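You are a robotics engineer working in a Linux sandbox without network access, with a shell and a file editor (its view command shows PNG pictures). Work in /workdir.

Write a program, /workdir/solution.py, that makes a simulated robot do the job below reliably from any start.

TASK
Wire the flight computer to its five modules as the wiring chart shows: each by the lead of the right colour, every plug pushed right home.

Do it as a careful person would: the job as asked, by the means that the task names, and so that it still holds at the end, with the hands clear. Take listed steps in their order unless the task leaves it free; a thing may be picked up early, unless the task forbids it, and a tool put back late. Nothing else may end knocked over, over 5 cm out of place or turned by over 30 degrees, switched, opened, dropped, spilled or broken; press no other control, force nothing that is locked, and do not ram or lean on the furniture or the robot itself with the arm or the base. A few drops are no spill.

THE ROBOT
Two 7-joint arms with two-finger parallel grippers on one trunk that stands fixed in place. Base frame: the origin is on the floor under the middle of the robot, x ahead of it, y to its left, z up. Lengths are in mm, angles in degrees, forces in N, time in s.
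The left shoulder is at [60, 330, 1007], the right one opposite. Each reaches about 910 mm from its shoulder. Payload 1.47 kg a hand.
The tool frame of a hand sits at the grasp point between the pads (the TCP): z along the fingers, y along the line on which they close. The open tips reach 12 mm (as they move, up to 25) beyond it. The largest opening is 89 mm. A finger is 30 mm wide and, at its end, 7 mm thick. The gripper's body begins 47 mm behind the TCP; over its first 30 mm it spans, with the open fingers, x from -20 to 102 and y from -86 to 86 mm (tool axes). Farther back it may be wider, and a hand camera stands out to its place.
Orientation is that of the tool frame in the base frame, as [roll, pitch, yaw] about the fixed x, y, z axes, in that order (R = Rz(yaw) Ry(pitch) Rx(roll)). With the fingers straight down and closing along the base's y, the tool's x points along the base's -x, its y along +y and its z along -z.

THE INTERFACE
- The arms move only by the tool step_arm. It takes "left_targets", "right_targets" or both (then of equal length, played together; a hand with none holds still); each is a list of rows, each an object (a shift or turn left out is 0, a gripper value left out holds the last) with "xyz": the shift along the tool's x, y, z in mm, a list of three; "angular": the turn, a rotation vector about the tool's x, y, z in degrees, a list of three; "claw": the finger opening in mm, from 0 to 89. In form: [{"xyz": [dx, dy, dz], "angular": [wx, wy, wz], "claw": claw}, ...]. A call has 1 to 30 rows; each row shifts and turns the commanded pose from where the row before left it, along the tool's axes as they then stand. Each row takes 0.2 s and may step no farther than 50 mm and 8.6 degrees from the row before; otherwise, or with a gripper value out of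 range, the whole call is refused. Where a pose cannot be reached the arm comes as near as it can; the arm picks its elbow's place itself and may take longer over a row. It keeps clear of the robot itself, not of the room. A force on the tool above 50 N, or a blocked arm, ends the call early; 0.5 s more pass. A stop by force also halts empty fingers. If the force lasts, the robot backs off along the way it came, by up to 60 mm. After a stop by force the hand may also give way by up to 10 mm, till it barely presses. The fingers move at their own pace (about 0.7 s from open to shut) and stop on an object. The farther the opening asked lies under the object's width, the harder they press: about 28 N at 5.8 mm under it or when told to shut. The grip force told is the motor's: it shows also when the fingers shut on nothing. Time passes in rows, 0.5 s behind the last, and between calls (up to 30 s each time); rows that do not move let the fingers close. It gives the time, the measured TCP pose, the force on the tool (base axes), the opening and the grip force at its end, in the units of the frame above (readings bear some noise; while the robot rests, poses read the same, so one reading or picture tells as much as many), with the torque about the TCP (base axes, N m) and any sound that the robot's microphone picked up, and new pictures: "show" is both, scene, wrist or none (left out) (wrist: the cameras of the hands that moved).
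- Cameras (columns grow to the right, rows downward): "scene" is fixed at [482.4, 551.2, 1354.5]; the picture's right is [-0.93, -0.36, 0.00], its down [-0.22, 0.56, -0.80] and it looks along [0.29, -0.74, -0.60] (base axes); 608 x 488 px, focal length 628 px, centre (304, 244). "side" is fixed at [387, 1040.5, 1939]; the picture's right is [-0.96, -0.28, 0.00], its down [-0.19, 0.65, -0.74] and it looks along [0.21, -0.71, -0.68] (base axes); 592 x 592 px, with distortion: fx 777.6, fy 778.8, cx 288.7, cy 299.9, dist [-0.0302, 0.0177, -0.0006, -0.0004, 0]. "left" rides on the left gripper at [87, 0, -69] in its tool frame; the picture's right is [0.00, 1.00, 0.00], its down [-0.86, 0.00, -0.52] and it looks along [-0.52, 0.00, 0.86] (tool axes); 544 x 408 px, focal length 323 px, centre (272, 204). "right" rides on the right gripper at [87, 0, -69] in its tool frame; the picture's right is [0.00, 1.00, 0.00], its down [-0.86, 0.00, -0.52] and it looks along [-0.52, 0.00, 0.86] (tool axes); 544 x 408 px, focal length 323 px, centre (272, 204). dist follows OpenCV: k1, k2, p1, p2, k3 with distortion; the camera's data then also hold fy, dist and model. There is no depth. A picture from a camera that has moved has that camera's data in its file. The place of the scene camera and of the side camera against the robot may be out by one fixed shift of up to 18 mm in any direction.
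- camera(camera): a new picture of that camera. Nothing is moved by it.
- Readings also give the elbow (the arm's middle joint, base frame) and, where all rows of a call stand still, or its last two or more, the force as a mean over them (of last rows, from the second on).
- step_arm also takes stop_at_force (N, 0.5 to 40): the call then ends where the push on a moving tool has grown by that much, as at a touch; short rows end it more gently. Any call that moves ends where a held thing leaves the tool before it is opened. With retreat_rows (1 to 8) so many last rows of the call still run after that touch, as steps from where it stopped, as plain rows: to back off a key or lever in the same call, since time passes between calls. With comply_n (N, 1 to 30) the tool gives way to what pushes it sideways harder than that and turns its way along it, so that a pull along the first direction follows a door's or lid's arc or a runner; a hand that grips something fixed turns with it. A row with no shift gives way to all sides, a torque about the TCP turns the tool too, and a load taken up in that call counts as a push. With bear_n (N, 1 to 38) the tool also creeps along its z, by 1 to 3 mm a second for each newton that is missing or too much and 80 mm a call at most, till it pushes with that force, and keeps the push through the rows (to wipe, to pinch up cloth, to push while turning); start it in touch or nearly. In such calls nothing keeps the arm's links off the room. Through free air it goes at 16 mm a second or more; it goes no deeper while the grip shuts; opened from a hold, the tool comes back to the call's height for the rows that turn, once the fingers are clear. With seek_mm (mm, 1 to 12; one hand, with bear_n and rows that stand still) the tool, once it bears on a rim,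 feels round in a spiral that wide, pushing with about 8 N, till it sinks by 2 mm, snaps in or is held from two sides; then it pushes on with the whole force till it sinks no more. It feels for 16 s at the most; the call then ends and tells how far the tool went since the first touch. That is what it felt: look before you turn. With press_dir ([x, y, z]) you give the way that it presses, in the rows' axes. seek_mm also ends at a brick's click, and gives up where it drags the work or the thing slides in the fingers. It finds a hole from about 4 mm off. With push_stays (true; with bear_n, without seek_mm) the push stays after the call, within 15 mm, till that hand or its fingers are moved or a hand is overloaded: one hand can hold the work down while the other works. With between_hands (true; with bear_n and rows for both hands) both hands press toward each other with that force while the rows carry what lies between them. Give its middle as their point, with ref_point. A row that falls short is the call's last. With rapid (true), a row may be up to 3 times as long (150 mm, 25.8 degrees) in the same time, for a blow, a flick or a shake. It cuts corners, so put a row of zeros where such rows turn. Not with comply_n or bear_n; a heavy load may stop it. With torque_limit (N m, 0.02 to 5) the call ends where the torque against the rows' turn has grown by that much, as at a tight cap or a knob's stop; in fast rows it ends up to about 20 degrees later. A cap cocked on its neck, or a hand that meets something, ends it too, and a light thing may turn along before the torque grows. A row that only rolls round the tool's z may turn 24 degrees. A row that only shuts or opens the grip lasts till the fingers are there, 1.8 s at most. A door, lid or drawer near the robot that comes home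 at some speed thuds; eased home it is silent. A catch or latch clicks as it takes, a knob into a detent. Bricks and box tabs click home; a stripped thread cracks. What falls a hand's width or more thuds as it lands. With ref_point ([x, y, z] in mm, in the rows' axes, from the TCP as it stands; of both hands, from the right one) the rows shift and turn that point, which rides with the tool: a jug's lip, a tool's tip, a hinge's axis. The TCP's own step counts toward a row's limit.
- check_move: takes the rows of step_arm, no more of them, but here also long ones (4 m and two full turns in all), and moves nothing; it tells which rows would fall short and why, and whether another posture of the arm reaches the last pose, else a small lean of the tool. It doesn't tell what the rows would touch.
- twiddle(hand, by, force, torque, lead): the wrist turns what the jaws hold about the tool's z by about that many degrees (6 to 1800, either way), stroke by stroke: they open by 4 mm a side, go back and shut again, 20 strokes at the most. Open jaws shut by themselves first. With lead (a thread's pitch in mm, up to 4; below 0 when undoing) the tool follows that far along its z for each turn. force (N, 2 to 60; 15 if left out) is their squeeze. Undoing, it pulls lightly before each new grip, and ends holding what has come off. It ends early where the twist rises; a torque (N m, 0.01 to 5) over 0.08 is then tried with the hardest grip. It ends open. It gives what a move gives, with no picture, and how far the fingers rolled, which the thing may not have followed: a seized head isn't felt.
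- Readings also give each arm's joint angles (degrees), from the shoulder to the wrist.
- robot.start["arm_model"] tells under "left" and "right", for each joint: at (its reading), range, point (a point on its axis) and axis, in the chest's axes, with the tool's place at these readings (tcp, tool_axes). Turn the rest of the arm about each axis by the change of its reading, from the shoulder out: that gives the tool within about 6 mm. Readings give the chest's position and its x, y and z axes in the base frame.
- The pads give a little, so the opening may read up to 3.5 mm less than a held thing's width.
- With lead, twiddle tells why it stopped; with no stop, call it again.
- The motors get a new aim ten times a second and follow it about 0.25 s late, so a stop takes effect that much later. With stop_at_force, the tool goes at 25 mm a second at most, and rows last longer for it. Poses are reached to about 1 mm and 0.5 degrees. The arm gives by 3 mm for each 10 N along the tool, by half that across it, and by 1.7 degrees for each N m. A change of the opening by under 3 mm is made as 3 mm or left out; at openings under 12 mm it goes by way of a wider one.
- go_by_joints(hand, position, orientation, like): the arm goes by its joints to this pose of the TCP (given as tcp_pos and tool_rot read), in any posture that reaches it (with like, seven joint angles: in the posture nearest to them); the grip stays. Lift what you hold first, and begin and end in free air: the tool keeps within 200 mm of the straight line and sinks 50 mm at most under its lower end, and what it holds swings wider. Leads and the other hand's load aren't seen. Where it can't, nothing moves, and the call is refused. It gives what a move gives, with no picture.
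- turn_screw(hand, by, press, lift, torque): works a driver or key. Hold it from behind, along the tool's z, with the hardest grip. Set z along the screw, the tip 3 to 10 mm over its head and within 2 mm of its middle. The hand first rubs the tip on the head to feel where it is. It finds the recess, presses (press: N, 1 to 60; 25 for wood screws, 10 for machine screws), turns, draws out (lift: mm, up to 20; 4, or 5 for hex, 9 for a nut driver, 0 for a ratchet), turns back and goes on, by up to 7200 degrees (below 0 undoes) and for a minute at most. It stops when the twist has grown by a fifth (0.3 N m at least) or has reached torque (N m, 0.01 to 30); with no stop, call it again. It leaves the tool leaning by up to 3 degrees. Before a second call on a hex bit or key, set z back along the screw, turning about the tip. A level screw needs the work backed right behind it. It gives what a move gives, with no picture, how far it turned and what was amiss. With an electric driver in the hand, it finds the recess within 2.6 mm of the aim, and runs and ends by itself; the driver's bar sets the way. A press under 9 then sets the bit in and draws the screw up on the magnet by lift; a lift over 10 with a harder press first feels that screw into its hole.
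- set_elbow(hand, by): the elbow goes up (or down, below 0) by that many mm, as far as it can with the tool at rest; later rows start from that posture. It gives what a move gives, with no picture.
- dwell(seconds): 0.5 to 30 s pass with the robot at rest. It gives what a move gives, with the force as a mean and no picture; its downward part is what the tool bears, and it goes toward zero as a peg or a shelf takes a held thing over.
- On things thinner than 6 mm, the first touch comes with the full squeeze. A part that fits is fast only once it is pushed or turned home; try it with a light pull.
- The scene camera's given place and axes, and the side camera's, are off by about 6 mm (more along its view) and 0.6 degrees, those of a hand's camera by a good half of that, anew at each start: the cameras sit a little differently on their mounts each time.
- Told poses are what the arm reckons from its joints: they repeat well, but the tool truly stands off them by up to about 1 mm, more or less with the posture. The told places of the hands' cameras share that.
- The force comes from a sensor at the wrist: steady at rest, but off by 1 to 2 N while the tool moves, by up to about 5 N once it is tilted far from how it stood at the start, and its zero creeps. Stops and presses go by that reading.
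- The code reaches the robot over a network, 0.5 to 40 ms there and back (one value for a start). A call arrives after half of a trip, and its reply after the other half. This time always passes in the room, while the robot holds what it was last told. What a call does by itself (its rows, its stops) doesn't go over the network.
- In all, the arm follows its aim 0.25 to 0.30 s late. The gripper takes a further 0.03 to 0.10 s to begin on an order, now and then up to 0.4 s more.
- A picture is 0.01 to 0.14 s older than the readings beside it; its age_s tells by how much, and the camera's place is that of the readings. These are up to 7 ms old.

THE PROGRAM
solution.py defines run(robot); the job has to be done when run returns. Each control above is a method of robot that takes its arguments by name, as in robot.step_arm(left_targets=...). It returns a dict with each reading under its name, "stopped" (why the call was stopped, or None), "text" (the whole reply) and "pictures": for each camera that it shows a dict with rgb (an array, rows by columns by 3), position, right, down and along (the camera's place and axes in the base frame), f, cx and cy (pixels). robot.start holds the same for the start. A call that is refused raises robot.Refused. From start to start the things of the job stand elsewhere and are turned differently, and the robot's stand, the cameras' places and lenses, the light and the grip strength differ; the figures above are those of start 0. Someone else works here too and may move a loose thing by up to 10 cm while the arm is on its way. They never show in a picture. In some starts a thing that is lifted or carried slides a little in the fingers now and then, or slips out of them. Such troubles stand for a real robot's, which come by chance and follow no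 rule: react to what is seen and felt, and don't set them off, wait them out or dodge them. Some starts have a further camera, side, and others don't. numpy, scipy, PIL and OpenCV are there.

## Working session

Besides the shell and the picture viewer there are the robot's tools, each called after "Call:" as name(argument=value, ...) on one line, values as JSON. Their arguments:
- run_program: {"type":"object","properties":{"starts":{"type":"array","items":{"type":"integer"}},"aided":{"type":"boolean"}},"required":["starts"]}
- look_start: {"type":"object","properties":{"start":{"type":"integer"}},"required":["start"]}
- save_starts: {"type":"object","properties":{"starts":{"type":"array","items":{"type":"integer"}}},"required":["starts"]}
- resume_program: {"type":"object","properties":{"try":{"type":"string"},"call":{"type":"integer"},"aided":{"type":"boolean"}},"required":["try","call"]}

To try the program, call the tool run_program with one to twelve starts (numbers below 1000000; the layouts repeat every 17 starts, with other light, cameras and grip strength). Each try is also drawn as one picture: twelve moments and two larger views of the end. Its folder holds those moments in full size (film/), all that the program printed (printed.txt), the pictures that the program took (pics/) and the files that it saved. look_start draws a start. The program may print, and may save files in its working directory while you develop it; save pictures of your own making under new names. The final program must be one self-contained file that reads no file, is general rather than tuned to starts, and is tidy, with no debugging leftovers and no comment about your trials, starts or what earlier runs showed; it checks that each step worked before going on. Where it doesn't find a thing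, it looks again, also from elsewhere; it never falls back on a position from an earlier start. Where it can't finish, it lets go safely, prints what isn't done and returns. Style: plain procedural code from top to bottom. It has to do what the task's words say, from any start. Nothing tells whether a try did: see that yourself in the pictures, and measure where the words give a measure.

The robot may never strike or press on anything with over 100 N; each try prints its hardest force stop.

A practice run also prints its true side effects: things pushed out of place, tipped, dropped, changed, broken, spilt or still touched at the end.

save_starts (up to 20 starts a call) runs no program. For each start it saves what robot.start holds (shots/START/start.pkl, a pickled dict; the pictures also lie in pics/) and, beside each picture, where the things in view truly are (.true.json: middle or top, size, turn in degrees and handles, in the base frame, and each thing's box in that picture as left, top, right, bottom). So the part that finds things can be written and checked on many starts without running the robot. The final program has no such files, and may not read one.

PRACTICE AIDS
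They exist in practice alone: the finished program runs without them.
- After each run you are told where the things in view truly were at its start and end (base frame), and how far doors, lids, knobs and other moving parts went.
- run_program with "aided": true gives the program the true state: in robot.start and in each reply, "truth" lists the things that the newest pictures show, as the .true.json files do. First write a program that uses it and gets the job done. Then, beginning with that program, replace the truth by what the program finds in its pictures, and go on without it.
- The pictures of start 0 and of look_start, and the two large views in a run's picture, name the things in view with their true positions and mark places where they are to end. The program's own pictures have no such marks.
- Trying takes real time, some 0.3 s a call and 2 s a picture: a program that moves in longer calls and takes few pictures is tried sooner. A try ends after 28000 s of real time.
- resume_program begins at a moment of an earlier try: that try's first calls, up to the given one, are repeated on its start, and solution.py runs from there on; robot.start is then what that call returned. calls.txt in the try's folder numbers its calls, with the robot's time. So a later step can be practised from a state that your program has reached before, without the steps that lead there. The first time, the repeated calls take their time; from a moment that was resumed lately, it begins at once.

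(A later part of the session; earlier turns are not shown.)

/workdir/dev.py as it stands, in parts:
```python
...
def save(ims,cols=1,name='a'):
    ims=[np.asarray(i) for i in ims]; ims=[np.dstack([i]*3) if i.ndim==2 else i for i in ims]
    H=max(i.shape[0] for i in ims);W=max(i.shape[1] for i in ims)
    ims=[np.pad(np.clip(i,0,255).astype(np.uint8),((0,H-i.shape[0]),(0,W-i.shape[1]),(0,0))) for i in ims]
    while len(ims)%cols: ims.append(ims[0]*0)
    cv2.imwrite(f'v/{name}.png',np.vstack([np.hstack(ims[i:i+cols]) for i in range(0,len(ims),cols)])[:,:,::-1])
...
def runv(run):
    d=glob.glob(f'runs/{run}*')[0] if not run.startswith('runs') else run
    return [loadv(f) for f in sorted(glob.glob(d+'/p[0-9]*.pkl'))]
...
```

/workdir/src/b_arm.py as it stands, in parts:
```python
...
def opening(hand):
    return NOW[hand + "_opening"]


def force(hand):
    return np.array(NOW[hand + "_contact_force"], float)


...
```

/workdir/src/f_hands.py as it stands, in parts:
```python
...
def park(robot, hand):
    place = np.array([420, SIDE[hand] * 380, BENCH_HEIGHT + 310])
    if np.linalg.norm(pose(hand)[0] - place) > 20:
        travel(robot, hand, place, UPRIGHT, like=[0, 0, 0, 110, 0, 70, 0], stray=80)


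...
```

```bash
cd /workdir && cat src/c_see.py src/d_row.py
```

```text
# ---------------------------------------------------------------- the hand cameras

# The outline of one open finger in the tool frame, as seen from the camera.
FINGER_EDGES = np.array([
    [[15, 53.3, -22], [15, 53.3, -9]], [[15, 52.3, -3], [15, 52.3, 10]], [[15, 51, 11.5], [15, 47.5, 11.5]],
    [[10, 44.4, 11], [-10, 44.4, 11]], [[-14, 44.4, 7], [-14, 44.4, -22]]])
MOUNTS = {hand: np.zeros(4) for hand in HANDS}      # each camera's shift on its mount, and its roll


def snapshot(robot, hand):
    picture = call(robot, "camera", camera=hand)["pictures"][hand]
    return dict(picture, hand=hand, tool=pose(hand), opening=opening(hand))


def project(view, points):
    """Picture positions of points, as column + 1j * row."""
    (tcp, R), mount = view["tool"], MOUNTS[view["hand"]]
    d = np.asarray(points, float) - tcp - R @ (CAMERA + mount[:3])
    spot = (d @ view["right"] + 1j * (d @ view["down"])) / np.maximum(d @ view["along"], 1)
    return spot * view["f"] * np.exp(-1j * np.radians(mount[3])) + view["cx"] + 1j * view["cy"]


def sight_line(view, spot):
    """The camera's place, and the direction in which it sees a picture position."""
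    (tcp, R), mount = view["tool"], MOUNTS[view["hand"]]
    w = (spot - view["cx"] - 1j * view["cy"]) * np.exp(1j * np.radians(mount[3])) / view["f"]
    way = view["along"] + np.multiply.outer(w.real, view["right"]) + np.multiply.outer(w.imag, view["down"])
    return tcp + R @ (CAMERA + mount[:3]), unit(way)


def at_height(view, spot, z):
    eye, way = sight_line(view, spot)
    return eye + way * (z - eye[2]) / np.minimum(way[..., 2:], -1e-3)


def crossing(lines):
    """The point nearest to all sight lines, and how far it lies off the farthest of them."""
    across = [np.eye(3) - np.outer(way, way) for _, way in lines]
    point = np.linalg.lstsq(sum(across), sum(M @ eye for M, (eye, _) in zip(across, lines)), rcond=None)[0]
    return point, max(np.linalg.norm(M @ (point - eye)) for M, (eye, _) in zip(across, lines))


def sample(image, spots):
    return ndimage.map_coordinates(image, [spots.imag, spots.real], order=1, mode="nearest")


def calibrate(views):
    """Find how a camera sits on its mount from the outline of its own open fingers."""
    grey = np.mean([np.sqrt(np.minimum(view["rgb"].max(2), 130).astype(np.float32)) for view in views], 0)
    edges = np.concatenate([FINGER_EDGES, FINGER_EDGES[:, ::-1] * (1, -1, 1)])
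    points = np.linspace(edges[:, 0], edges[:, 1], 10, axis=1) - CAMERA
    axes, view = turn(Y, -CAMERA_TILT) @ np.column_stack([Y, -X, Z]), views[0]

    def contrast(mounts, image, gap):
        d = (points - mounts[:, None, None, :3]) @ axes
        spots = (d[..., 0] + 1j * d[..., 1]) / d[..., 2] * np.exp(-1j * np.radians(mounts[:, 3, None, None]))
        spots = spots * view["f"] + view["cx"] + 1j * view["cy"]
        out = 1j * gap * np.exp(1j * np.angle(spots[..., -1:] - spots[..., :1]))
        return (sample(image, spots + out) - sample(image, spots - out)).mean((1, 2))

    rough, fine = (cv2.GaussianBlur(grey, (0, 0), blur) for blur in (2.2, 0.8))
    mount, _ = search(lambda m: contrast(m, rough, 3), np.zeros(4), (3.5, 3.5, 3.5, 0.3), 6, 600)
    MOUNTS[view["hand"]], _ = search(lambda m: contrast(m, fine, 1), mount, (0.5, 0.5, 0.5, 0.2), 10, 100)


def unhidden(view):
    """The pixels that the hand's own fingers do not cover."""
    mask, (tcp, R), inner = np.ones(view["rgb"].shape[:2], np.uint8), view["tool"], view["opening"] / 2 - 1
    end = 13 + (FINGER_END - 11) * (1 - (view["opening"] / 89) ** 2)
    for side in (-1, 1):
        for outer, z0, z1 in ((13, -30, 0), (45, -60, -32)):
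            corners = np.array(list(itertools.product((-16, 17), (inner, inner + outer), (end + z0, end + z1))))
            spots = project(view, tcp + corners * (1, side, 1) @ R.T)
            cv2.fillConvexPoly(mask, cv2.convexHull(np.int32(np.column_stack([spots.real, spots.imag]))), 0)
    return mask


def flatten(view, image, points):
    """The image as it shows on a grid of points."""
    spots = project(view, points).astype(np.complex64)
    return cv2.remap(image, spots.real.copy(), spots.imag.copy(), cv2.INTER_LINEAR)


def plan_grid(xs, ys, z):
    return np.stack(np.broadcast_arrays(xs[:, None], ys, z), -1)


# ---------------------------------------------------------------- colours

# log(red / green) and log(blue / green) of each colour, over those of the bench top.
TINTS = {"white": (-0.10, 0.18), "yellow": (0.07, -0.80), "green": (-0.83, -0.28),
         "blue": (-0.51, 0.78), "red": (1.00, 0.20)}
BENCH_TONE = {}     # the bench top's colour in each camera


def tones(view):
    """Per pixel: the two tints and the lightness, all against the bench top."""
    logs = np.log(cv2.GaussianBlur(view["rgb"].astype(np.float32), (0, 0), 0.5) + 6)
    mix = np.float32([[1, 0, 1 / 3], [-1, -1, 1 / 3], [0, 1, 1 / 3]])
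    return logs @ mix - BENCH_TONE.get(view["hand"], 0)


def learn_bench_tone(view):
    grid = plan_grid(np.arange(640.0, 860, 4), np.arange(-400.0, 100, 4), BENCH_HEIGHT)
    seen = flatten(view, unhidden(view), grid) > 0
    BENCH_TONE[view["hand"]] = np.median(flatten(view, tones(view), grid)[seen], 0)


def colour_index(tone):
    """Which of the tints each tone is nearest to."""
    return np.linalg.norm(tone[..., None, :2] - np.float32(list(TINTS.values())), axis=-1).argmin(-1)


# ---------------------------------------------------------------- the sockets

def socket_marks(view, xs, ys):
    """How much each place on the plane of the modules' tops looks like a mark on a plain surface."""
    grid = plan_grid(xs, ys, BENCH_HEIGHT + MODULE_HEIGHT)
    grey = cv2.GaussianBlur(flatten(view, np.log(view["rgb"].max(2) + np.float32(15)), grid), (0, 0), 0.8)
    edge = np.hypot(*np.gradient(grey))
    inner, gap, outer = (cv2.boxFilter(edge, -1, size, normalize=False) for size in ((11, 15), (17, 19), (35, 23)))
    marks = cv2.GaussianBlur((inner / 165) / ((outer - gap) / 482 + 0.004), (0, 0), 1.5)
    return marks * cv2.erode(flatten(view, unhidden(view), grid), np.ones((25, 37), np.uint8))


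def rough_sockets(views):
    """The ten strongest marks that lie on one line across the bench, from left to right."""
    xs, ys = np.arange(480.0, 700), np.arange(-620.0, 400)
    marks = np.max([socket_marks(view, xs, ys) for view in views], 0)
    rows, columns = np.nonzero((marks == ndimage.maximum_filter(marks, (21, 61))) & (marks > 4))
    found = np.column_stack([xs[rows], ys[columns], np.full(len(rows), BENCH_HEIGHT + MODULE_HEIGHT)])
    strength, best = marks[rows, columns], []
    for a, b in itertools.combinations(found, 2):
        if abs(a[1] - b[1]) > 150:
            near = np.nonzero(np.abs((found - a) @ unit(np.cross(b - a, Z))) < 6)[0]
            best = max(best, near[np.argsort(-strength[near])[:10]], key=lambda picks: strength[picks].sum())
    if len(best) < 10:
        raise Trouble("the ten sockets are not in sight")
    return sorted(found[best], key=lambda point: -point[1])


def socket_outline(mouth):
    """A filter that answers to the edge of a socket with this mouth, at 5 px a mm."""
    x, y = np.abs(np.mgrid[-45:46, -45:46] / 5)
    long, short = np.array(mouth) / 2
    outside = np.hypot(x, y) - long if long == short else np.maximum(x - long, y - short)
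    edge = outside * np.exp(-(outside / 0.7) ** 2)
    return np.float32(np.where(edge > 0, edge / edge[edge > 0].sum(), -edge / edge[edge < 0].sum()))


def sight_socket(view, near, mouth):
    """The sight line to a socket with this mouth near a point, and how clearly it shows."""
    offsets = np.arange(-17, 17.1, 0.2)
    grid = plan_grid(near[0] + offsets, near[1] + offsets, near[2])
    if not flatten(view, unhidden(view), grid).all():
        return None, 0
    grey = flatten(view, view["rgb"].max(2) + np.float32(15), grid)
    answer = np.abs(cv2.matchTemplate(grey / grey.mean(), socket_outline(mouth), cv2.TM_CCORR))
    row, column = np.unravel_index(answer.argmax(), answer.shape)
    return sight_line(view, project(view, grid[row + 45, column + 45])), answer.max()


def measure_sockets(rough, wide_views, close_views):
    """Each socket's kind, its place as either hand finds it, and the tone of the box that it is in."""
    sockets, heights = [], {hand: [] for hand in HANDS}
    for near in rough:
        views = [view for view in close_views if abs(view["tool"][0][1] - near[1]) < 115]
        sights = {mouth: [sight_socket(view, near, mouth) for view in views] for mouth in MOUTHS}
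        mouth = max(MOUTHS, key=lambda mouth: sum(clear for _, clear in sights[mouth]))
        lines = {hand: [line for view, (line, clear) in zip(views, sights[mouth])
                        if clear > 0.07 and view["hand"] == hand] for hand in HANDS}
        if not any(lines.values()):
            raise Trouble(f"no socket shows near {np.round(near)}")
        for hand in HANDS:
            if len(lines[hand]) > 1 and crossing(lines[hand])[1] < 1.5:
                heights[hand].append(crossing(lines[hand])[0][2])
        view = min(wide_views, key=lambda view: abs(view["tool"][0][1] - near[1]))
        beside = plan_grid(near[0] + np.arange(-8.0, 9, 2), near[1] + np.array([-14.0, -11, 11, 14]), near[2])
        tone = np.median(flatten(view, tones(view), beside), (0, 1))
        sockets.append({"kind": MOUTHS[mouth], "lines": lines, "tone": tone})
    if min(map(len, heights.values())) < 2:
        raise Trouble("the sockets' height is unclear")
    for socket in sockets:
        for hand, lines in socket.pop("lines").items():
            if lines:
                socket[hand] = np.median([eye + way * (np.median(heights[hand]) - eye[2]) / way[2]
                                          for eye, way in lines], 0)
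        socket["at"] = np.mean([socket[hand] for hand in HANDS if hand in socket], 0)
    return sockets


def sort_sockets(sockets):
    """The computer's five sockets from left to right, and the modules' sockets by the module's colour."""
    first = min(range(6), key=lambda i: sockets[i]["at"][1] - sockets[i + 4]["at"][1])
    computer, modules = sockets[first:first + 5], {}
    grey = np.median([socket["tone"][2] for socket in computer])
    for socket in sockets[:first] + sockets[first + 5:]:
        colour = list(TINTS)[colour_index(socket["tone"])]
        modules["black" if colour == "white" and socket["tone"][2] < grey - 0.3 else colour] = socket
    if len(modules) < 5:
        raise Trouble("the five modules cannot be told apart")
    return computer, modules


# ---------------------------------------------------------------- the chart

def read_chart(view, module_colours):
    """The chart's rows from the top down: the colour of the lead, and that of the module it runs to."""
    ys, zs = np.mean(BENCH["row_y"]) + np.arange(300.0, -400, -1), BENCH["table"] + np.arange(400.0, 35, -1)
    grid = np.stack(np.broadcast_arrays(BENCH["wall"], ys, zs[:, None]), -1)
    tone, seen = flatten(view, tones(view), grid), flatten(view, unhidden(view), grid) > 0
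    coloured = seen & (np.linalg.norm(tone[..., :2] - TINTS["white"], axis=2) > 0.4)
    masks = {name: coloured & (colour_index(tone) == i) for i, name in enumerate(TINTS) if name != "white"}
    masks["black"] = seen & ~coloured & (tone[..., 2] < np.percentile(tone[seen][:, 2], 70) - 0.75)
    depth = ndimage.median_filter(coloured.sum(0), 25) / max(np.percentile(coloured.sum(0), 95), 1)
    columns = (np.abs(depth - 0.3) < 0.2, 5, TINTS), (depth > 0.6, 27, module_colours)
    found = [{}, {}]
    for heights, (column, thickness, names) in zip(found, columns):
        for name in set(names) - {"white"}:
            cover = ndimage.uniform_filter1d(masks[name][:, column].sum(1) / max(column.sum(), 1), thickness)
            if cover.max() < 0.4:
                raise Trouble(f"nothing {name} shows on the chart")
            heights[name] = cover.argmax()
    marks = sorted([*found[0].values(), *found[1].values()])
    rows = np.array([mark for mark, before in zip(marks, [-99] + marks) if mark - before > 16])
    leads, modules = ({np.abs(rows - mark).argmin(): name for name, mark in heights.items()} for heights in found)
    if len(rows) != 5 or len(leads) != 4 or len(modules) != 4:
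        raise Trouble("the chart's five rows are unclear")
    return [(leads.get(row, "white"), modules.get(row, "white")) for row in range(5)]


def note_bench(computer, modules):
    """Keep the measures of the bench, and the boxes that stand on it with their colours."""
    places = np.array(sorted((socket["at"] for socket in [*computer, *modules.values()]), key=lambda at: at[1]))
    ahead, (row_x, _, top) = unit(np.cross((places[-1] - places[0]) * (1, 1, 0), Z)), places.mean(0)
    BENCH.update(row_x=row_x, row_y=(places[0, 1], places[-1, 1]), top=top, table=top - MODULE_HEIGHT,
                 wall=row_x + BENCH_DEPTH, axes=frame(ahead, Z), boxes=[],
                 x=(row_x - 85, row_x + 295), y=(places[0, 1] - 250, places[-1, 1] + 55))
    for shade, socket in [("grey", computer[2]), *modules.items()]:
        width = computer[0]["at"][1] - computer[4]["at"][1] + 44 if shade == "grey" else 54
        for length, height, inset in ((66, MODULE_HEIGHT + 1, 0), (96, 4, 16)):
            middle = socket["at"] - 6 * ahead + (height / 2 - MODULE_HEIGHT) * Z
            BENCH["boxes"].append((shade, box_corners(middle, (length, width - inset, height), BENCH["axes"])))
```

```bash
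cd /workdir && cat src/e_plug.py src/f_hands.py src/g_job.py src/x_dev.py src/x_e1.py; cat dev.py build.sh brief.sh
```

```text
# ---------------------------------------------------------------- the plugs

# How far towards its full tint a pixel is that lies on the very edge of a plug.
EDGE_SHARE = {"white": 0.6, "yellow": 0.5, "green": 0.38, "blue": 0.45, "red": 0.38}


def box_corners(middle, size, axes=np.eye(3)):
    return middle + (np.array(list(itertools.product((-0.5, 0.5), repeat=3))) * size) @ axes.T


def paint(image, view, corners, value):
    """Fill the outline that a convex thing has in the picture."""
    if ((corners - sight_line(view, 0j)[0]) @ view["along"]).min() > 10:
        spots = project(view, corners)
        cv2.fillConvexPoly(image, cv2.convexHull(np.int32(np.column_stack([spots.real, spots.imag]).round())), value)


def colour_score(view, colour):
    """Per pixel: 1 where it shows this colour of lead, -1 where it does not, 0 where that cannot be told."""
    tone, tint = tones(view), np.float32(TINTS[colour])
    along, across = (tone[..., :2] @ axis / (tint @ tint) for axis in (tint, tint[::-1] * np.float32([1, -1])))
    score = np.clip((along - EDGE_SHARE[colour]) * 4, -1, 1)
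    if colour == "white":
        foreign = (np.linalg.norm(tone[..., :2] - tint, axis=2) > 0.22) | (tone[..., 2] < -0.7)
    else:
        foreign = np.abs(across) > 0.15 + 0.3 * np.abs(along)
    score = np.where(foreign, np.minimum(score, -0.4), score)
    rows, columns = np.indices(score.shape)
    x, y, _ = np.moveaxis(at_height(view, columns + 1j * rows, BENCH["table"]), -1, 0)
    blind = np.uint8((x < BENCH["x"][0]) | (x > BENCH["x"][1]) | (y < BENCH["y"][0]) | (y > BENCH["y"][1]))
    for shade, corners in BENCH["boxes"]:
        if shade == colour or (colour == "white" and shade != "yellow"):
            paint(blind, view, corners, 1)
    score[(blind > 0) & (score > -0.5) | (unhidden(view) == 0)] = 0
    return np.float32(score)


def blurred(view, score, near, blur):
    """The score smoothed by that many mm at the distance of a point."""
    depth = max((near - sight_line(view, 0j)[0]) @ view["along"], 40)
    return cv2.GaussianBlur(score, (0, 0), blur * view["f"] / depth)


def outline_score(views, scores, lead, middles, axes, spacing):
    """The area in mm2 of the lead's colour, less that of others, that plugs in these poses cover in a picture."""
    size, total = np.array(lead["body"], float), 0
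    lines = [((np.arange(n) + 0.5) / n - 0.5) * length for length in size for n in [int(np.ceil(length / spacing))]]
    stubs = [((0, 0, 1.5 + 3 * i), 3 * width) for i, width in enumerate((7, 6.5, 5.5, 5, 4, 3, 2))]
    if lead["colour"] == "white":       # bare metal has the tint of white
        stubs += [((0, y, -z), 9) for y in (-3, 0, 3) for z in np.arange(1.5, lead["tip"], 3)]
    stub, stub_area = np.array([point for point, _ in stubs], float), np.array([area for _, area in stubs])
    for view, score in zip(views, scores):
        to_eye = np.einsum("nij,ni->nj", axes, unit(sight_line(view, 0j)[0] - middles))
        points, areas = [], []
        for k in range(3):
            face = np.array(list(itertools.product(*(lines[:k] + [[size[k] / 2]] + lines[k + 1:]))))
            points.append(face * np.where(to_eye < 0, -1, 1)[:, None])
            areas.append(np.repeat(np.abs(to_eye[:, k, None]) * size.prod() / size[k] / len(face), len(face), 1))
        slope = np.hypot(to_eye[:, 0], to_eye[:, 1])[:, None]
        in_sight = np.clip((np.abs(stub[:, 2]) * slope - size[0] / 2 * np.abs(to_eye[:, 2:])) / 3 + 0.5, 0, 1)
        points.append(np.broadcast_to(stub + np.sign(stub) * size / 2 * Z, (len(axes), *stub.shape)))
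        areas.append(stub_area * slope * in_sight)
        spots = middles[:, None] + np.concatenate(points, 1) @ axes.transpose(0, 2, 1)
        total = total + (flatten(view, score, spots) * np.concatenate(areas, 1)).sum(1)
    return total / len(views)


def refine_plug(views, scores, lead, middle, axes, spread, blur, rounds=8, count=120):
    """Shift and turn a plug's body, by about spread (mm, tilt, roll), until it fits the pictures best."""
    smooth = [blurred(view, score, middle, blur) for view, score in zip(views, scores)]

    def moved(change):
        return middle + change[..., :3], axes @ Rotation.from_rotvec(change[..., 3:], degrees=True).as_matrix()

    change, fit = search(lambda change: outline_score(views, smooth, lead, *moved(change), 2.2 * blur),
                         np.zeros(6), np.repeat(spread, (3, 2, 1)), rounds, count)
    return *moved(change), fit


def fit_plug(views, lead, near, reach=35):
    """The middle and axes of the plug's body nearest to a point, and how much of it shows."""
    scores, offsets = [colour_score(view, lead["colour"]) for view in views], np.arange(-reach, reach + 1, 2.5)
    grid = np.array([plan_grid(near[0] + offsets, near[1] + offsets, z)
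                     for z in BENCH["table"] + np.arange(6, 110, 2.5)])
    votes = sum(flatten(view, blurred(view, score, near, 4), grid.reshape(-1, len(offsets), 3)).ravel()
                for view, score in zip(views, scores)) / len(views)
    grid = grid.reshape(-1, 3)
    middle = grid[np.argmax(votes - np.linalg.norm(grid - near, axis=1) / 400)]
    tails = np.array([turn(Z, yaw) @ turn(Y, -rise) @ X for rise in (-30, 0, 30, 60) for yaw in range(0, 360, 20)])
    tries = [(middle + shift * tail, frame(Z, tail)) for tail in tails for shift in (-6, 0, 6)]
    smooth = [blurred(view, score, middle, 2) for view, score in zip(views, scores)]
    middle, axes = tries[outline_score(views, smooth, lead, *map(np.array, zip(*tries)), 4).argmax()]
    fits = [refine_plug(views, scores, lead, middle, axes @ flip, (3, 12, 25), 1.6, 6)
            for flip in (np.eye(3), turn(X, 180))]
    middle, axes, _ = max(fits, key=lambda fit: fit[2])
    fits = [refine_plug(views, scores, lead, middle, axes @ turn(Z, roll), (0.8, 4, 12), 0.9)
            for roll in range(0, 90 if lead["kind"] == "round" else 180, 45)]
    middle, axes, fit = max(fits, key=lambda fit: fit[2])
    plain = [np.ones_like(score) for score in scores]
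    return middle, axes, fit / outline_score(views, plain, lead, middle[None], axes[None], 4)[0]



# ---------------------------------------------------------------- gripping

# For either end of a plug's body: the fingers' middle behind its front face, and their lean towards the cord.
GRIPS = {"front": (-6.0, 0.0), "rear": (29.0, 26.0)}


def grip_pose(plug, end, quarter, depth):
    """The tool pose that grips a plug from one of its four sides, with the TCP depth mm short of its axis."""
    (front, axes), (behind, lean) = plug, GRIPS[end]
    way, tail = axes @ turn(Z, 90 * quarter) @ X, axes[:, 2]
    z = way * np.cos(np.radians(lean)) - tail * np.sin(np.radians(lean))
    return front + behind * tail - depth * z, frame(tail, z)


def new_hold(hand, end, plug):
    """What a hand holds: the plug's pose in the tool frame."""
    tcp, R = pose(hand)
    return {"hand": hand, "end": end, "front": R.T @ (plug[0] - tcp), "axes": R.T @ plug[1], "width": opening(hand)}


def held_plug(hold):
    tcp, R = pose(hold["hand"])
    return tcp + R @ hold["front"], R @ hold["axes"]


def carrying(hold, plug):
    """The tool pose that puts the held plug into this pose."""
    R = plug[1] @ hold["axes"].T
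    return plug[0] - R @ hold["front"], R


def backed_off(tool, distance):
    return tool[0] - distance * tool[1][:, 2], tool[1]


def approach(robot, hand, tool, q, distance, stray=40):
    """Go to a pose that far back from the tool pose, in a posture that leads on to q."""
    travel(robot, hand, *backed_off(tool, distance), like=q, stray=stray)


def park(robot, hand):
    place = np.array([420, SIDE[hand] * 380, BENCH_HEIGHT + 310])
    if np.linalg.norm(pose(hand)[0] - place) > 20:
        travel(robot, hand, place, UPRIGHT, like=[0, 0, 0, 110, 0, 70, 0], stray=80)


def plan_pass(hold, quarters, near):
    """Where to hold the plug out, and how the other hand takes its free end."""
    giver, taker, end = hold["hand"], OTHER[hold["hand"]], "rear" if hold["end"] == "front" else "front"
    side = int(np.round(np.arctan2(hold["axes"][2, 1], hold["axes"][2, 0]) / (np.pi / 2)))
    options = []
    for x, y, rise, swing in itertools.product((0, 50), (-200, -120, -40, 40, 120), (30, 60), (0, 45, 90)):
        if quarters == 2 and swing != 90:
            continue
        axes = turn(Y, -rise) @ frame(-Z, X) @ turn(Z, -SIDE[giver] * swing - 90 * side)
        plug = np.array([BENCH["row_x"] + x, y, BENCH["top"] + 130]), axes
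        options.append((plug, carrying(hold, plug), grip_pose(plug, end, side + SIDE[giver] * quarters, 14)))
    (give_q, give_cost), (take_q, take_cost) = (postures(hand, [option[i] for option in options])
                                                for i, hand in ((1, giver), (2, taker)))
    away = np.array([np.linalg.norm(plug[0] - near) for plug, _, _ in options])
    cost = give_cost + take_cost + away / 8 + np.maximum(-arm_gap(giver, give_q, take_q), 0) * 3
    best = cost.argmin()
    if not np.isfinite(cost[best]):
        raise Trouble("there is no place to pass the plug")
    return options[best][1], give_q[best], take_q[best], end, side + SIDE[giver] * quarters


def pass_plug(robot, hold, quarters, near, error=0):
    """Let the other hand take the plug by its free end, from a quarter or a half turn further round."""
    giver, taker = hold["hand"], OTHER[hold["hand"]]
    tool, give_q, take_q, end, quarter = plan_pass(hold, quarters, near)
    travel(robot, giver, *tool, like=give_q, stray=30)
    plug = held_plug(hold)
    tool = grip_pose(plug, end, quarter + error / 90, 14)
    approach(robot, taker, tool, take_q, 70)
    set_claw(robot, taker, 32)
    look(robot, giver), look(robot, taker)
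    settle(robot, taker, *tool)
    set_claw(robot, taker, 0)
    print('  taken', opening(taker), opening(giver), force(taker), force(giver))
    set_claw(robot, giver, 32)
    slide(robot, giver, *backed_off(pose(giver), 70))
    print('  freed', opening(taker), force(taker))
    return new_hold(taker, end, plug)


def plug_in(robot, hold, lead, socket):
    hand = hold["hand"]
    mouth = socket.get(hand, socket["at"])
    front = mouth + (lead["tip"] + 4) * Z
    side = int(np.round(np.arctan2(hold["axes"][2, 1], hold["axes"][2, 0]) / (np.pi / 2)))
    tool = carrying(hold, (front, BENCH["axes"] @ turn(Z, -90 * side)))
    q, cost = postures(hand, [tool])
    travel(robot, hand, tool[0] + (-30, 0, 45), tool[1], like=q[0], stray=30)
    slide(robot, hand, tool[0] + 12 * Z, tool[1])
    settle(robot, hand, *tool)
    look(robot, hand)
    t0 = NOW['time']
    reply = step(robot, hand, [{}] * 3, bear_n=22, seek_mm=4, press_dir=(tool[1].T @ -Z).tolist())
    print('  insert', lead['colour'], hand, 'side', side, q.round(), 'snap' in reply['text'], round(NOW['time'] - t0, 1), (held_plug(hold)[0] - mouth).round(1), force(hand), [l for l in reply['text'].split('\n') if not l.startswith(('left_','right_','chest','time','right joints','left joints'))])
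    set_claw(robot, hand, hold["width"] + 12)
    slide(robot, hand, *backed_off(pose(hand), 70))


# ---------------------------------------------------------------- the job

def look(robot, hand):
    return snapshot(robot, hand)


def look_from(robot, hand, eye, pitch, yaw=0.0):
    travel(robot, hand, *viewpoint(eye, pitch, yaw))
    return look(robot, hand)


def survey_bench(robot):
    """Find the sockets and read the chart; the leads, each with its colour, kind and two sockets."""
    views = {hand: [] for hand in HANDS}
    for hand in sorted(HANDS, key=lambda hand: abs(pose(hand)[0][1])):
        park(robot, hand)
    for hand in HANDS:
        views[hand].append(look_from(robot, hand, (770, SIDE[hand] * 160 - 100, BENCH_HEIGHT + 320), -CAMERA_TILT))
        calibrate(views[hand])
        learn_bench_tone(views[hand][0])
    wide = [views[hand][0] for hand in HANDS]
    rough = rough_sockets(wide)
    park(robot, "right")
    for hand, ends in (("left", (0, 6)), ("right", (2, 9))):
        for y in np.linspace(rough[ends[0]][1] - 20, rough[ends[1]][1] + 20, 4):
            views[hand].append(look_from(robot, hand, (rough[4][0] + 87, y, rough[4][2] + 150), -CAMERA_TILT))
        calibrate(views[hand])
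        if hand == "left":
            park(robot, hand)
    computer, modules = sort_sockets(measure_sockets(rough, wide, views["left"][1:] + views["right"][1:]))
    note_bench(computer, modules)
    chart = read_chart(look_from(robot, "right", (BENCH["row_x"] + 20, np.mean(BENCH["row_y"]) - 100,
                                                  BENCH["table"] + 410), 42, 10), modules)
    if any(socket["kind"] != modules[module]["kind"] for socket, (_, module) in zip(computer, chart)):
        raise Trouble("the chart joins sockets of different kinds")
    return [dict(KINDS[socket["kind"]], kind=socket["kind"], colour=colour, sockets=[socket, modules[module]])
            for socket, (colour, module) in zip(computer, chart)]


import pickle
_N=[0]; _snapshot=snapshot
def snapshot(robot,hand):
    v=_snapshot(robot,hand); v['S']={k:w for k,w in NOW.items() if k not in('text','arm_model')}; v['mounts']=dict(MOUNTS)
    v['ctx']=dict(BENCH=dict(BENCH),BENCH_TONE=dict(BENCH_TONE))
    pickle.dump(v,open(f'p{_N[0]:03d}_{hand}.pkl','wb')); v['n']=_N[0]; _N[0]+=1
    return v
np.set_printoptions(precision=1,suppress=True,linewidth=200)
def quick_pick(robot,hand,lead,near,end):
    W=[look_from(robot,hand,(near[0]-10,near[1]+d,1000),0) for d in (-100,100)]
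    m,A,f=fit_plug(W,lead,np.array(near,float)); t=unit(A[:,2]*(1,1,0)); m[2]=BENCH['table']+lead['body'][0]/2
    plug=(m-15*t,frame(-Z,t)); old=GRIPS['rear']; GRIPS['rear']=(28,0)
    tool=grip_pose(plug,end,0,26-lead['body'][0]/2); GRIPS['rear']=old
    q,c=postures(hand,[tool]); approach(robot,hand,tool,q[0],60); set_claw(robot,hand,32); look(robot,hand)
    settle(robot,hand,*tool); set_claw(robot,hand,0); print('picked',lead['colour'],opening(hand),NOW['time'])
    hold=new_hold(hand,end,plug); slide(robot,hand,pose(hand)[0]+70*Z); return hold
def tops(robot):
    for h in HANDS: park(robot,h)
    for h in HANDS: look_from(robot,h,(700,-100+SIDE[h]*160,1130),0)
    for h in HANDS: park(robot,h)
    call(robot,'camera',camera='scene')
def run(robot):
    NOW.update(robot.start); load_arms(robot.start)
    T={}
    for t in robot.start['truth']:
        if 'plug' in t['name']: T.setdefault(t['name'].split()[0],[]).append(np.array(t['centre']))
    L={l['colour']:l for l in survey_bench(robot)}; park(robot,'right'); print(NOW['time'])
    hold=quick_pick(robot,'right',L['green'],min(T['green'],key=lambda p:p[1]),'rear')
    near=L['green']['sockets'][0]['at']
    hold=pass_plug(robot,hold,2,near)
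    hold=pass_plug(robot,hold,1,near,error=20)
    park(robot,'left'); plug_in(robot,hold,L['green'],L['green']['sockets'][0]); tops(robot)
    hold=quick_pick(robot,'left',L['yellow'],min(T['yellow'],key=lambda p:p[1]),'front')
    near=L['yellow']['sockets'][0]['at']
    hold=pass_plug(robot,hold,1,near,error=30)
    park(robot,'left'); plug_in(robot,hold,L['yellow'],L['yellow']['sockets'][0]); tops(robot)
    hold=quick_pick(robot,'right',L['red'],max(T['red'],key=lambda p:p[1]),'front')
    near=L['red']['sockets'][0]['at']
    hold=pass_plug(robot,hold,1,near,error=40)
    park(robot,'right'); plug_in(robot,hold,L['red'],L['red']['sockets'][0]); tops(robot)
import pickle,glob,time,json,os,sys
for _f in sorted(glob.glob('/workdir/src/[a-w]_*.py')): exec(compile(open(_f).read(),_f,'exec'))
np.set_printoptions(precision=1,suppress=True,linewidth=200)
def loadv(f):
    p=pickle.load(open(f,'rb'))
    if 'tool' not in p:
        h='left' if '_left' in f else 'right'; S=p['S']
        p.update(hand=h,tool=(np.array(S[h+'_tcp_pos']),Rotation.from_euler('xyz',S[h+'_tool_rot'],degrees=True).as_matrix()),opening=S[h+'_opening'])
    p['name']=os.path.basename(f)[:-4]
    return p
def survey(s,run='013'):
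    V=[loadv(f) for f in sorted(glob.glob(f'runs/{run}_start{s}/p[0-9]*.pkl'))]
    for h in HANDS: calibrate([v for v in V if v['hand']==h][:4])
    return V
def tag(V,t): return [v for v in V if v['name'].endswith(t)]
def save(ims,cols=1,name='a'):
    ims=[np.asarray(i) for i in ims]; ims=[np.dstack([i]*3) if i.ndim==2 else i for i in ims]
    H=max(i.shape[0] for i in ims);W=max(i.shape[1] for i in ims)
    ims=[np.pad(np.clip(i,0,255).astype(np.uint8),((0,H-i.shape[0]),(0,W-i.shape[1]),(0,0))) for i in ims]
    while len(ims)%cols: ims.append(ims[0]*0)
    cv2.imwrite(f'v/{name}.png',np.vstack([np.hstack(ims[i:i+cols]) for i in range(0,len(ims),cols)])[:,:,::-1])
ST=[1,5,14,19,24,29,30,33]

def bench(V):
    BENCH_TONE.clear()
    for v in tag(V,'row'): learn_bench_tone(v)
    K=measure_sockets(rough_sockets(tag(V,'row')),tag(V,'row'),tag(V,'sock')); comp,mods=sort_sockets(K); note_bench(comp,mods); return comp,mods
KIND=dict(white='flat',green='square',red='round',blue='round',yellow='round')
def drawbox(v,c,A,kind,s=5,half=32,img=None):
    w=project(v,c); M=np.array([[s,0,-s*(w.real-half)],[0,s,-s*(w.imag-half)]])
    im=cv2.warpAffine(v['rgb'] if img is None else img,M,(2*half*s,2*half*s),flags=cv2.INTER_CUBIC)
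    C=(project(v,np.vstack([box_corners(c,KINDS[kind]['body'],A),c+13*A[:,2],c+28*A[:,2]]))-w+half*(1+1j))*s
    for i,j in [(i,j) for i in range(8) for j in range(i) if bin(i^j).count('1')==1]+[(8,9)]:
        cv2.line(im,(int(C[i].real),int(C[i].imag)),(int(C[j].real),int(C[j].imag)),(255,0,255),1,cv2.LINE_AA)
    return im
LEAD={c:dict(KINDS[k],colour=c,kind=k) for c,k in KIND.items()}
def runv(run):
    d=glob.glob(f'runs/{run}*')[0] if not run.startswith('runs') else run
    return [loadv(f) for f in sorted(glob.glob(d+'/p[0-9]*.pkl'))]
def ctx(v):
    MOUNTS.update(v['mounts']); BENCH.clear(); BENCH.update(v['ctx']['BENCH']); BENCH_TONE.update(v['ctx']['BENCH_TONE'])
#!/bin/bash
cd /workdir; cat src/[a-w]_*.py $(for f in "$@"; do echo src/x_$f.py; done) > solution.py
#!/bin/bash
d=$(ls -d runs/*/ | tail -1); echo $d; cut -c1-${1:-260} $d/printed.txt
```

View /workdir/start0/pics/000_scene.png

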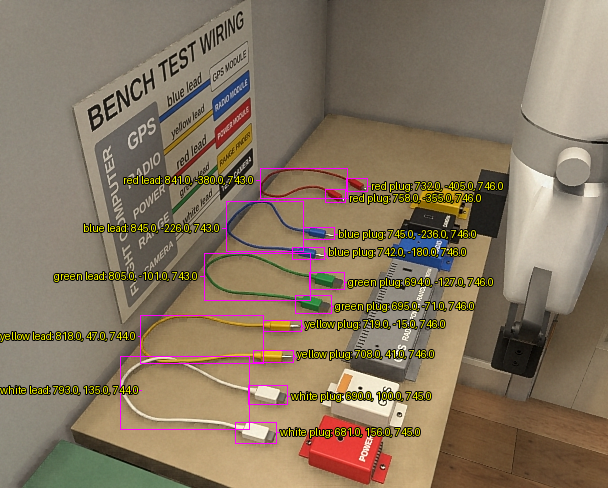

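```bash
cd /workdir && ls runs runs/015_start0 && cat runs/015_start0/calls.txt | cut -c1-150 && cat runs/015_start0/printed.txt | cut -c1-300 && cat shots/1/pics/*scene.true.json | head -c 3000
```

```text
runs:
002_start0
003_start0
004_start0
005_start0
006_start0
007_start0
008_start0
009_start0
010_start0
012_start1
012_start14
012_start19
012_start5
013_start1
013_start14
013_start19
013_start24
013_start29
013_start30
013_start33
013_start5
014_start0
015_start0

runs/015_start0:
calls.txt
film
film.png
p000_left.pkl
p001_right.pkl
p002_left.pkl
p003_left.pkl
p004_left.pkl
p005_left.pkl
p006_right.pkl
p007_right.pkl
p008_right.pkl
p009_right.pkl
p010_right.pkl
p011_right.pkl
p012_right.pkl
p013_right.pkl
p014_right.pkl
p015_left.pkl
pics
printed.txt
solution.py
1 3.6 s go_by_joints
2 6.9 s go_by_joints
3 8.3 s go_by_joints
4 10.3 s go_by_joints
5 10.3 s camera
6 13.0 s go_by_joints
7 13.1 s camera
8 15.8 s go_by_joints
9 17.9 s go_by_joints
10 17.9 s camera
11 18.9 s go_by_joints
12 18.9 s camera
13 20.0 s go_by_joints
14 20.1 s camera
15 21.4 s go_by_joints
16 21.4 s camera
17 23.6 s go_by_joints
18 25.8 s go_by_joints
19 27.0 s go_by_joints
20 29.2 s go_by_joints
21 29.2 s camera
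22 31.1 s go_by_joints
23 31.1 s camera
24 32.1 s go_by_joints
25 32.1 s camera
26 33.3 s go_by_joints
27 33.3 s camera
28 36.5 s go_by_joints
29 38.2 s go_by_joints
30 38.2 s camera
31 41.6 s go_by_joints
32 43.0 s go_by_joints
33 44.5 s go_by_joints
34 44.6 s camera
35 46.0 s go_by_joints
36 46.0 s camera
37 47.7 s go_by_joints
38 48.9 s step_arm
39 48.9 s camera
40 50.8 s step_arm
41 52.3 s step_arm
42 53.1 s step_arm
43 54.0 s step_arm
44 55.3 s step_arm
45 57.3 s go_by_joints
46 59.2 s go_by_joints
47 62.6 s go_by_joints
48 64.0 s step_arm
49 64.0 s camera
50 64.0 s camera
51 65.3 s step_arm
52 66.1 s step_arm
53 66.8 s step_arm
54 68.3 s step_arm
55 69.3 s step_arm
56 70.4 s step_arm
57 72.2 s go_by_joints
58 73.9 s go_by_joints
41.6
picked green 15.5 54.0
  taken 15.5 15.5 [-0.9  0.1  0.4] [ 1.5 -1.6 -1. ]
  freed 15.5 [-0.2 -0.2 -0.2]
Traceback (most recent call last):
  File "solution.py", line 805, in run
    hold=pass_plug(robot,hold,1,near,error=20)
  File "solution.py", line 703, in pass_plug
    travel(robot, giver, *tool, like=give_q, stray=30)
    ~~~~~~^^^^^^^^^^^^^^^^^^^^^^^^^^^^^^^^^^^^^^^^^^^^
  File "solution.py", line 273, in travel
    raise Trouble(f"the {hand} hand found no way: {refusal}") from None
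<run_path>.Trouble: the left hand found no way: it found no way there; nothing moved
{"time_s": 0.0, "things": [{"name": "white lead", "centre": [826.0, 221.0, 743.0], "corners": [[744.0, 260.0, 745.0], [736.0, 204.0, 745.0], [877.0, 184.0, 742.0], [895.0, 231.0, 742.0]], "top_z": 745.0, "box": [192, 119, 252, 194]}, {"name": "white plug", "centre": [722.0, 262.0, 745.0], "size": [17.0, 10.0, 47.0], "yaw": -97.0, "tilt": 90, "foot_top_z": [740.0, 750.0], "box": [180, 184, 194, 207]}, {"name": "white plug", "centre": [715.0, 207.0, 745.0], "size": [17.0, 10.0, 47.0], "yaw": -97.0, "tilt": 90, "foot_top_z": [740.0, 750.0], "box": [206, 194, 221, 217]}, {"name": "yellow lead", "centre": [801.0, 114.0, 743.0], "corners": [[858.0, 151.0, 742.0], [711.0, 129.0, 746.0], [719.0, 74.0, 746.0], [860.0, 93.0, 742.0]], "top_z": 746.0, "box": [251, 142, 297, 219]}, {"name": "yellow plug", "centre": [687.0, 126.0, 746.0], "size": [12.0, 12.0, 52.0], "yaw": -82.0, "tilt": 90, "foot_top_z": [740.0, 752.0], "box": [247, 215, 255, 242]}, {"name": "yellow plug", "centre": [695.0, 70.0, 746.0], "size": [12.0, 12.0, 52.0], "yaw": -82.0, "tilt": 90, "foot_top_z": [740.0, 752.0], "box": [276, 218, 284, 245]}, {"name": "green lead", "centre": [788.0, 9.0, 743.0], "corners": [[831.0, 60.0, 742.0], [699.0, -10.0, 746.0], [727.0, -59.0, 746.0], [852.0, 16.0, 742.0]], "top_z": 746.0, "box": [297, 161, 351, 239]}, {"name": "green plug", "centre": [679.0, -22.0, 746.0], "size": [16.0, 13.0, 51.0], "yaw": -60.0, "tilt": 90, "foot_top_z": [740.0, 753.0], "box": [319, 239, 332, 266]}, {"name": "green plug", "centre": [707.0, -70.0, 746.0], "size": [16.0, 13.0, 51.0], "yaw": -60.0, "tilt": 90, "foot_top_z": [740.0, 753.0], "box": [348, 232, 361, 258]}, {"name": "blue lead", "centre": [790.0, -155.0, 743.0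], "corners": [[850.0, -115.0, 742.0], [712.0, -136.0, 746.0], [696.0, -190.0, 746.0], [857.0, -159.0, 742.0]], "top_z": 746.0, "box": [389, 177, 429, 265]}, {"name": "blue plug", "centre": [689.0, -129.0, 746.0], "size": [12.0, 12.0, 52.0], "yaw": -107.0, "tilt": 90, "foot_top_z": [740.0, 752.0], "box": [375, 249, 391, 273]}, {"name": "blue plug", "centre": [673.0, -182.0, 746.0], "size": [12.0, 12.0, 52.0], "yaw": -107.0, "tilt": 90, "foot_top_z": [740.0, 752.0], "box": [402, 264, 417, 289]}, {"name": "red lead", "centre": [842.0, -245.0, 743.0], "corners": [[882.0, -213.0, 742.0], [762.0, -193.0, 746.0], [768.0, -248.0, 746.0], [888.0, -298.0, 742.0]], "top_z": 746.0, "box": [424, 174, 496, 236]}, {"name": "red plug", "centre": [740.0, -195.0, 746.0], "size": [12.0, 12.0, 48.0], "yaw": -84.0, "tilt": 90, "foot_top_z": [740.0, 752.0], "box": [419, 231, 427, 256]}, {"name": "red plug", "centre": [746.0, -250.0, 746.0], "size": [12.0, 12.0, 48.0], "yaw": -85.0, "tilt": 90, "foot_top_z": [740.0, 752.0], "box": [449, 236, 457, 261]}, {"name": "brown carton back wall", "centre": [415.0, 735.0, 751.0], "moves": "turns", "axis": [-1.0, 0.0, 0.0], "pivot": [415.0, 625.0, 749.0], "now": 178.0, "shut_open": [90.0, 0.0]}]}
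```

View /workdir/runs/015_start0/film.png

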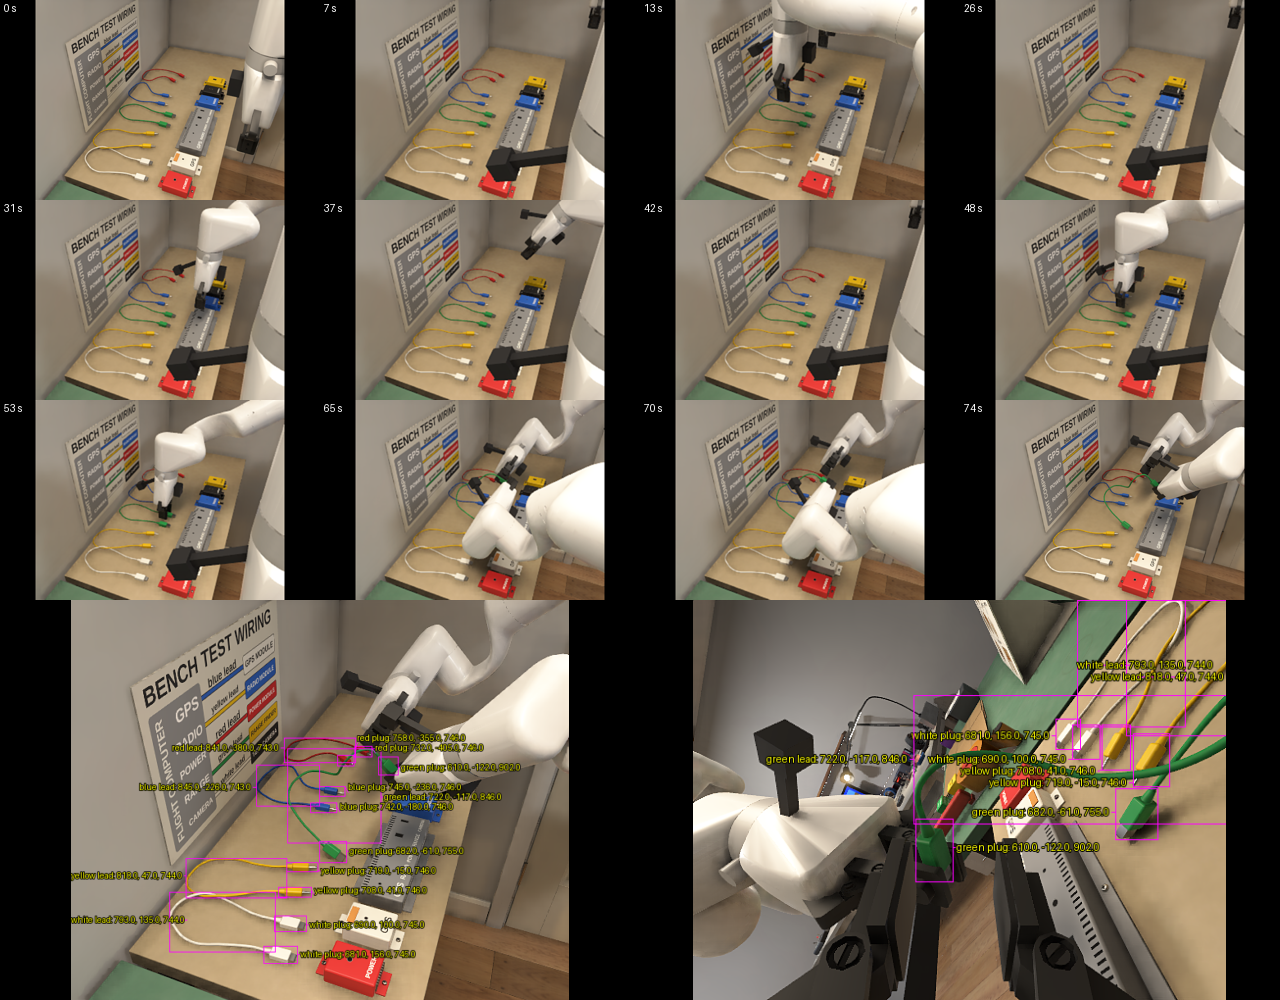

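```bash
cd /workdir && python - <<'E'
import re
s=open('src/f_hands.py').read()
s=s.replace("""    print('  freed', opening(taker), force(taker))
""","""    print('  freed', opening(taker), force(taker))
    park(robot, giver)
""")
open('src/f_hands.py','w').write(s)
E
./build.sh dev e1
```

```text
(no output)
```

Call:
run_program(starts=[0], aided=true)

```text
start 0: the program crashed; ended at 132 s after 94 calls; force stops 0; side effects: none; picture: runs/016_start0/film.png
truly, at the start (base frame, mm): white lead middle [793.0, 135.0, 744.0]; white plug middle [681.0, 156.0, 745.0], turned -87.0 degrees; white plug middle [690.0, 100.0, 745.0], turned -86.0 degrees; yellow lead middle [818.0, 47.0, 744.0]; yellow plug middle [708.0, 41.0, 746.0], turned -71.0 degrees; yellow plug middle [719.0, -15.0, 746.0], turned -72.0 degrees; green lead middle [805.0, -101.0, 743.0]; green plug middle [695.0, -71.0, 746.0], turned -91.0 degrees; green plug middle [694.0, -127.0, 746.0], turned -91.0 degrees; blue lead middle [845.0, -226.0, 743.0]; blue plug middle [742.0, -180.0, 746.0], turned -87.0 degrees; blue plug middle [745.0, -236.0, 746.0], turned -87.0 degrees; red lead middle [841.0, -380.0, 743.0]; red plug middle [758.0, -355.0, 746.0], turned -117.0 degrees; red plug middle [732.0, -405.0, 746.0], turned -117.0 degrees; red tape gun middle [464.0, 349.0, 769.0], turned 2.0 degrees
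truly, at the end (base frame, mm): white lead middle [793.0, 135.0, 744.0]; white plug middle [681.0, 156.0, 745.0], turned -87.0 degrees; white plug middle [690.0, 100.0, 745.0], turned -86.0 degrees; yellow lead middle [818.0, 47.0, 744.0]; yellow plug middle [708.0, 41.0, 746.0], turned -71.0 degrees; yellow plug middle [719.0, -15.0, 746.0], turned -72.0 degrees; green lead middle [682.0, -150.0, 750.0]; green plug middle [662.0, -35.0, 746.0], turned -157.0 degrees; green plug middle [601.0, -107.0, 778.0], turned -85.0 degrees; blue lead middle [845.0, -226.0, 743.0]; blue plug middle [742.0, -180.0, 746.0], turned -87.0 degrees; blue plug middle [745.0, -236.0, 746.0], turned -87.0 degrees; red lead middle [841.0, -380.0, 743.0]; red plug middle [758.0, -355.0, 746.0], turned -117.0 degrees; red plug middle [732.0, -405.0, 746.0], turned -117.0 degrees; red tape gun middle [464.0, 349.0, 769.0], turned 2.0 degrees
41.0
picked green 15.5 52.3
  taken 15.5 15.5 [ 0.4 -0.1 -0.3] [ 0.3 -1.2  0.5]
  freed 15.5 [-0.4 -0.3 -0.1]
  taken 17.8 15.5 [0.6 0.  0.3] [-0.5 -0.4 -0.1]
  freed 13.3 [ 0.4 -0.4  0.4]
  insert green right side -1 [[ 16.  38.   7. 143.   3. -65.  -4.]] False 17.4 [ 2.1  1.  11.4] [2.4 1.7 4.4] ['the right tool went since the first touch: [1.2, 0.6, -2.7]']
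Traceback (most recent call last):
  File "solution.py", line 808, in run
    hold=quick_pick(robot,'left',L['yellow'],min(T['yellow'],key=lambda p:p[1]),'front')
  File "solution.py", line 789, in quick_pick
    q,c=postures(hand,[tool]); approach(robot,hand,tool,q[0],60); set_claw(robot,hand,32); look(robot,hand)
                               ~~~~~~~~^^^^^^^^^^^^^^^^^^^^^^^^^
  File "solution.py", line 669, in approach
    travel(robot, hand, *backed_off(tool, distance), like=q, stray=stray)
    ~~~~~~^^^^^^^^^^^^^^^^^^^^^^^^^^^^^^^^^^^^^^^^^^^^^^^^^^^^^^^^^^^^^^^
  File "solution.py", line 264, in travel
    raise Trouble(f"the {hand} hand cannot reach {np.round(p)}")
<run_path>.Trouble: the left hand cannot reach [703. -20. 826.]
```

```bash
cd /workdir && ls runs/016_start0 runs/016_start0/pics | tr '\n' ' '; tail -42 runs/016_start0/calls.txt | tr '\n' ';'; cat > t11.py <<'E'
exec(open('dev.py').read())
V=runv('016')
save([v['rgb'] for v in V[14:]],3)
E
python t11.py
```

```text
runs/016_start0: calls.txt film film.png p000_left.pkl p001_right.pkl p002_left.pkl p003_left.pkl p004_left.pkl p005_left.pkl p006_right.pkl p007_right.pkl p008_right.pkl p009_right.pkl p010_right.pkl p011_right.pkl p012_right.pkl p013_right.pkl p014_right.pkl p015_left.pkl p016_left.pkl p017_right.pkl p018_right.pkl p019_left.pkl p020_right.pkl p021_left.pkl p022_left.pkl pics printed.txt solution.py  runs/016_start0/pics: 000_left.json 000_left.png 000_right.json 000_right.png 000_scene.json 000_scene.png 000_side.json 000_side.png 006_left.json 006_left.png 009_right.json 009_right.png 013_left.json 013_left.png 015_left.json 015_left.png 017_left.json 017_left.png 019_left.json 019_left.png 025_right.json 025_right.png 028_right.json 028_right.png 030_right.json 030_right.png 032_right.json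 032_right.png 036_right.json 036_right.png 041_right.json 041_right.png 043_right.json 043_right.png 046_right.json 046_right.png 059_right.json 059_right.png 060_left.json 060_left.png 073_left.json 073_left.png 074_right.json 074_right.png 091_right.json 091_right.png 101_left.json 101_left.png 103_right.json 103_right.png 107_scene.json 107_scene.png 110_left.json 110_left.png 112_left.json 112_left.png 53 64.9 s step_arm;54 66.5 s step_arm;55 67.4 s step_arm;56 68.5 s step_arm;57 70.9 s go_by_joints;58 71.9 s go_by_joints;59 74.3 s go_by_joints;60 75.8 s step_arm;61 75.9 s camera;62 75.9 s camera;63 77.0 s step_arm;64 77.8 s step_arm;65 78.5 s step_arm;66 79.5 s step_arm;67 80.4 s step_arm;68 81.7 s step_arm;69 84.4 s go_by_joints;70 86.3 s go_by_joints;71 88.2 s go_by_joints;72 89.2 s step_arm;73 89.9 s step_arm;74 90.7 s step_arm;75 91.4 s step_arm;76 91.4 s camera;77 108.8 s step_arm;78 110.2 s step_arm;79 111.3 s step_arm;80 113.8 s go_by_joints;81 115.7 s go_by_joints;82 117.1 s go_by_joints;83 119.1 s go_by_joints;84 119.1 s camera;85 121.5 s go_by_joints;86 121.6 s camera;87 123.2 s go_by_joints;88 125.7 s go_by_joints;89 125.7 s camera;90 128.2 s go_by_joints;91 129.8 s go_by_joints;92 129.8 s camera;93 132.0 s go_by_joints;94 132.0 s camera;
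```

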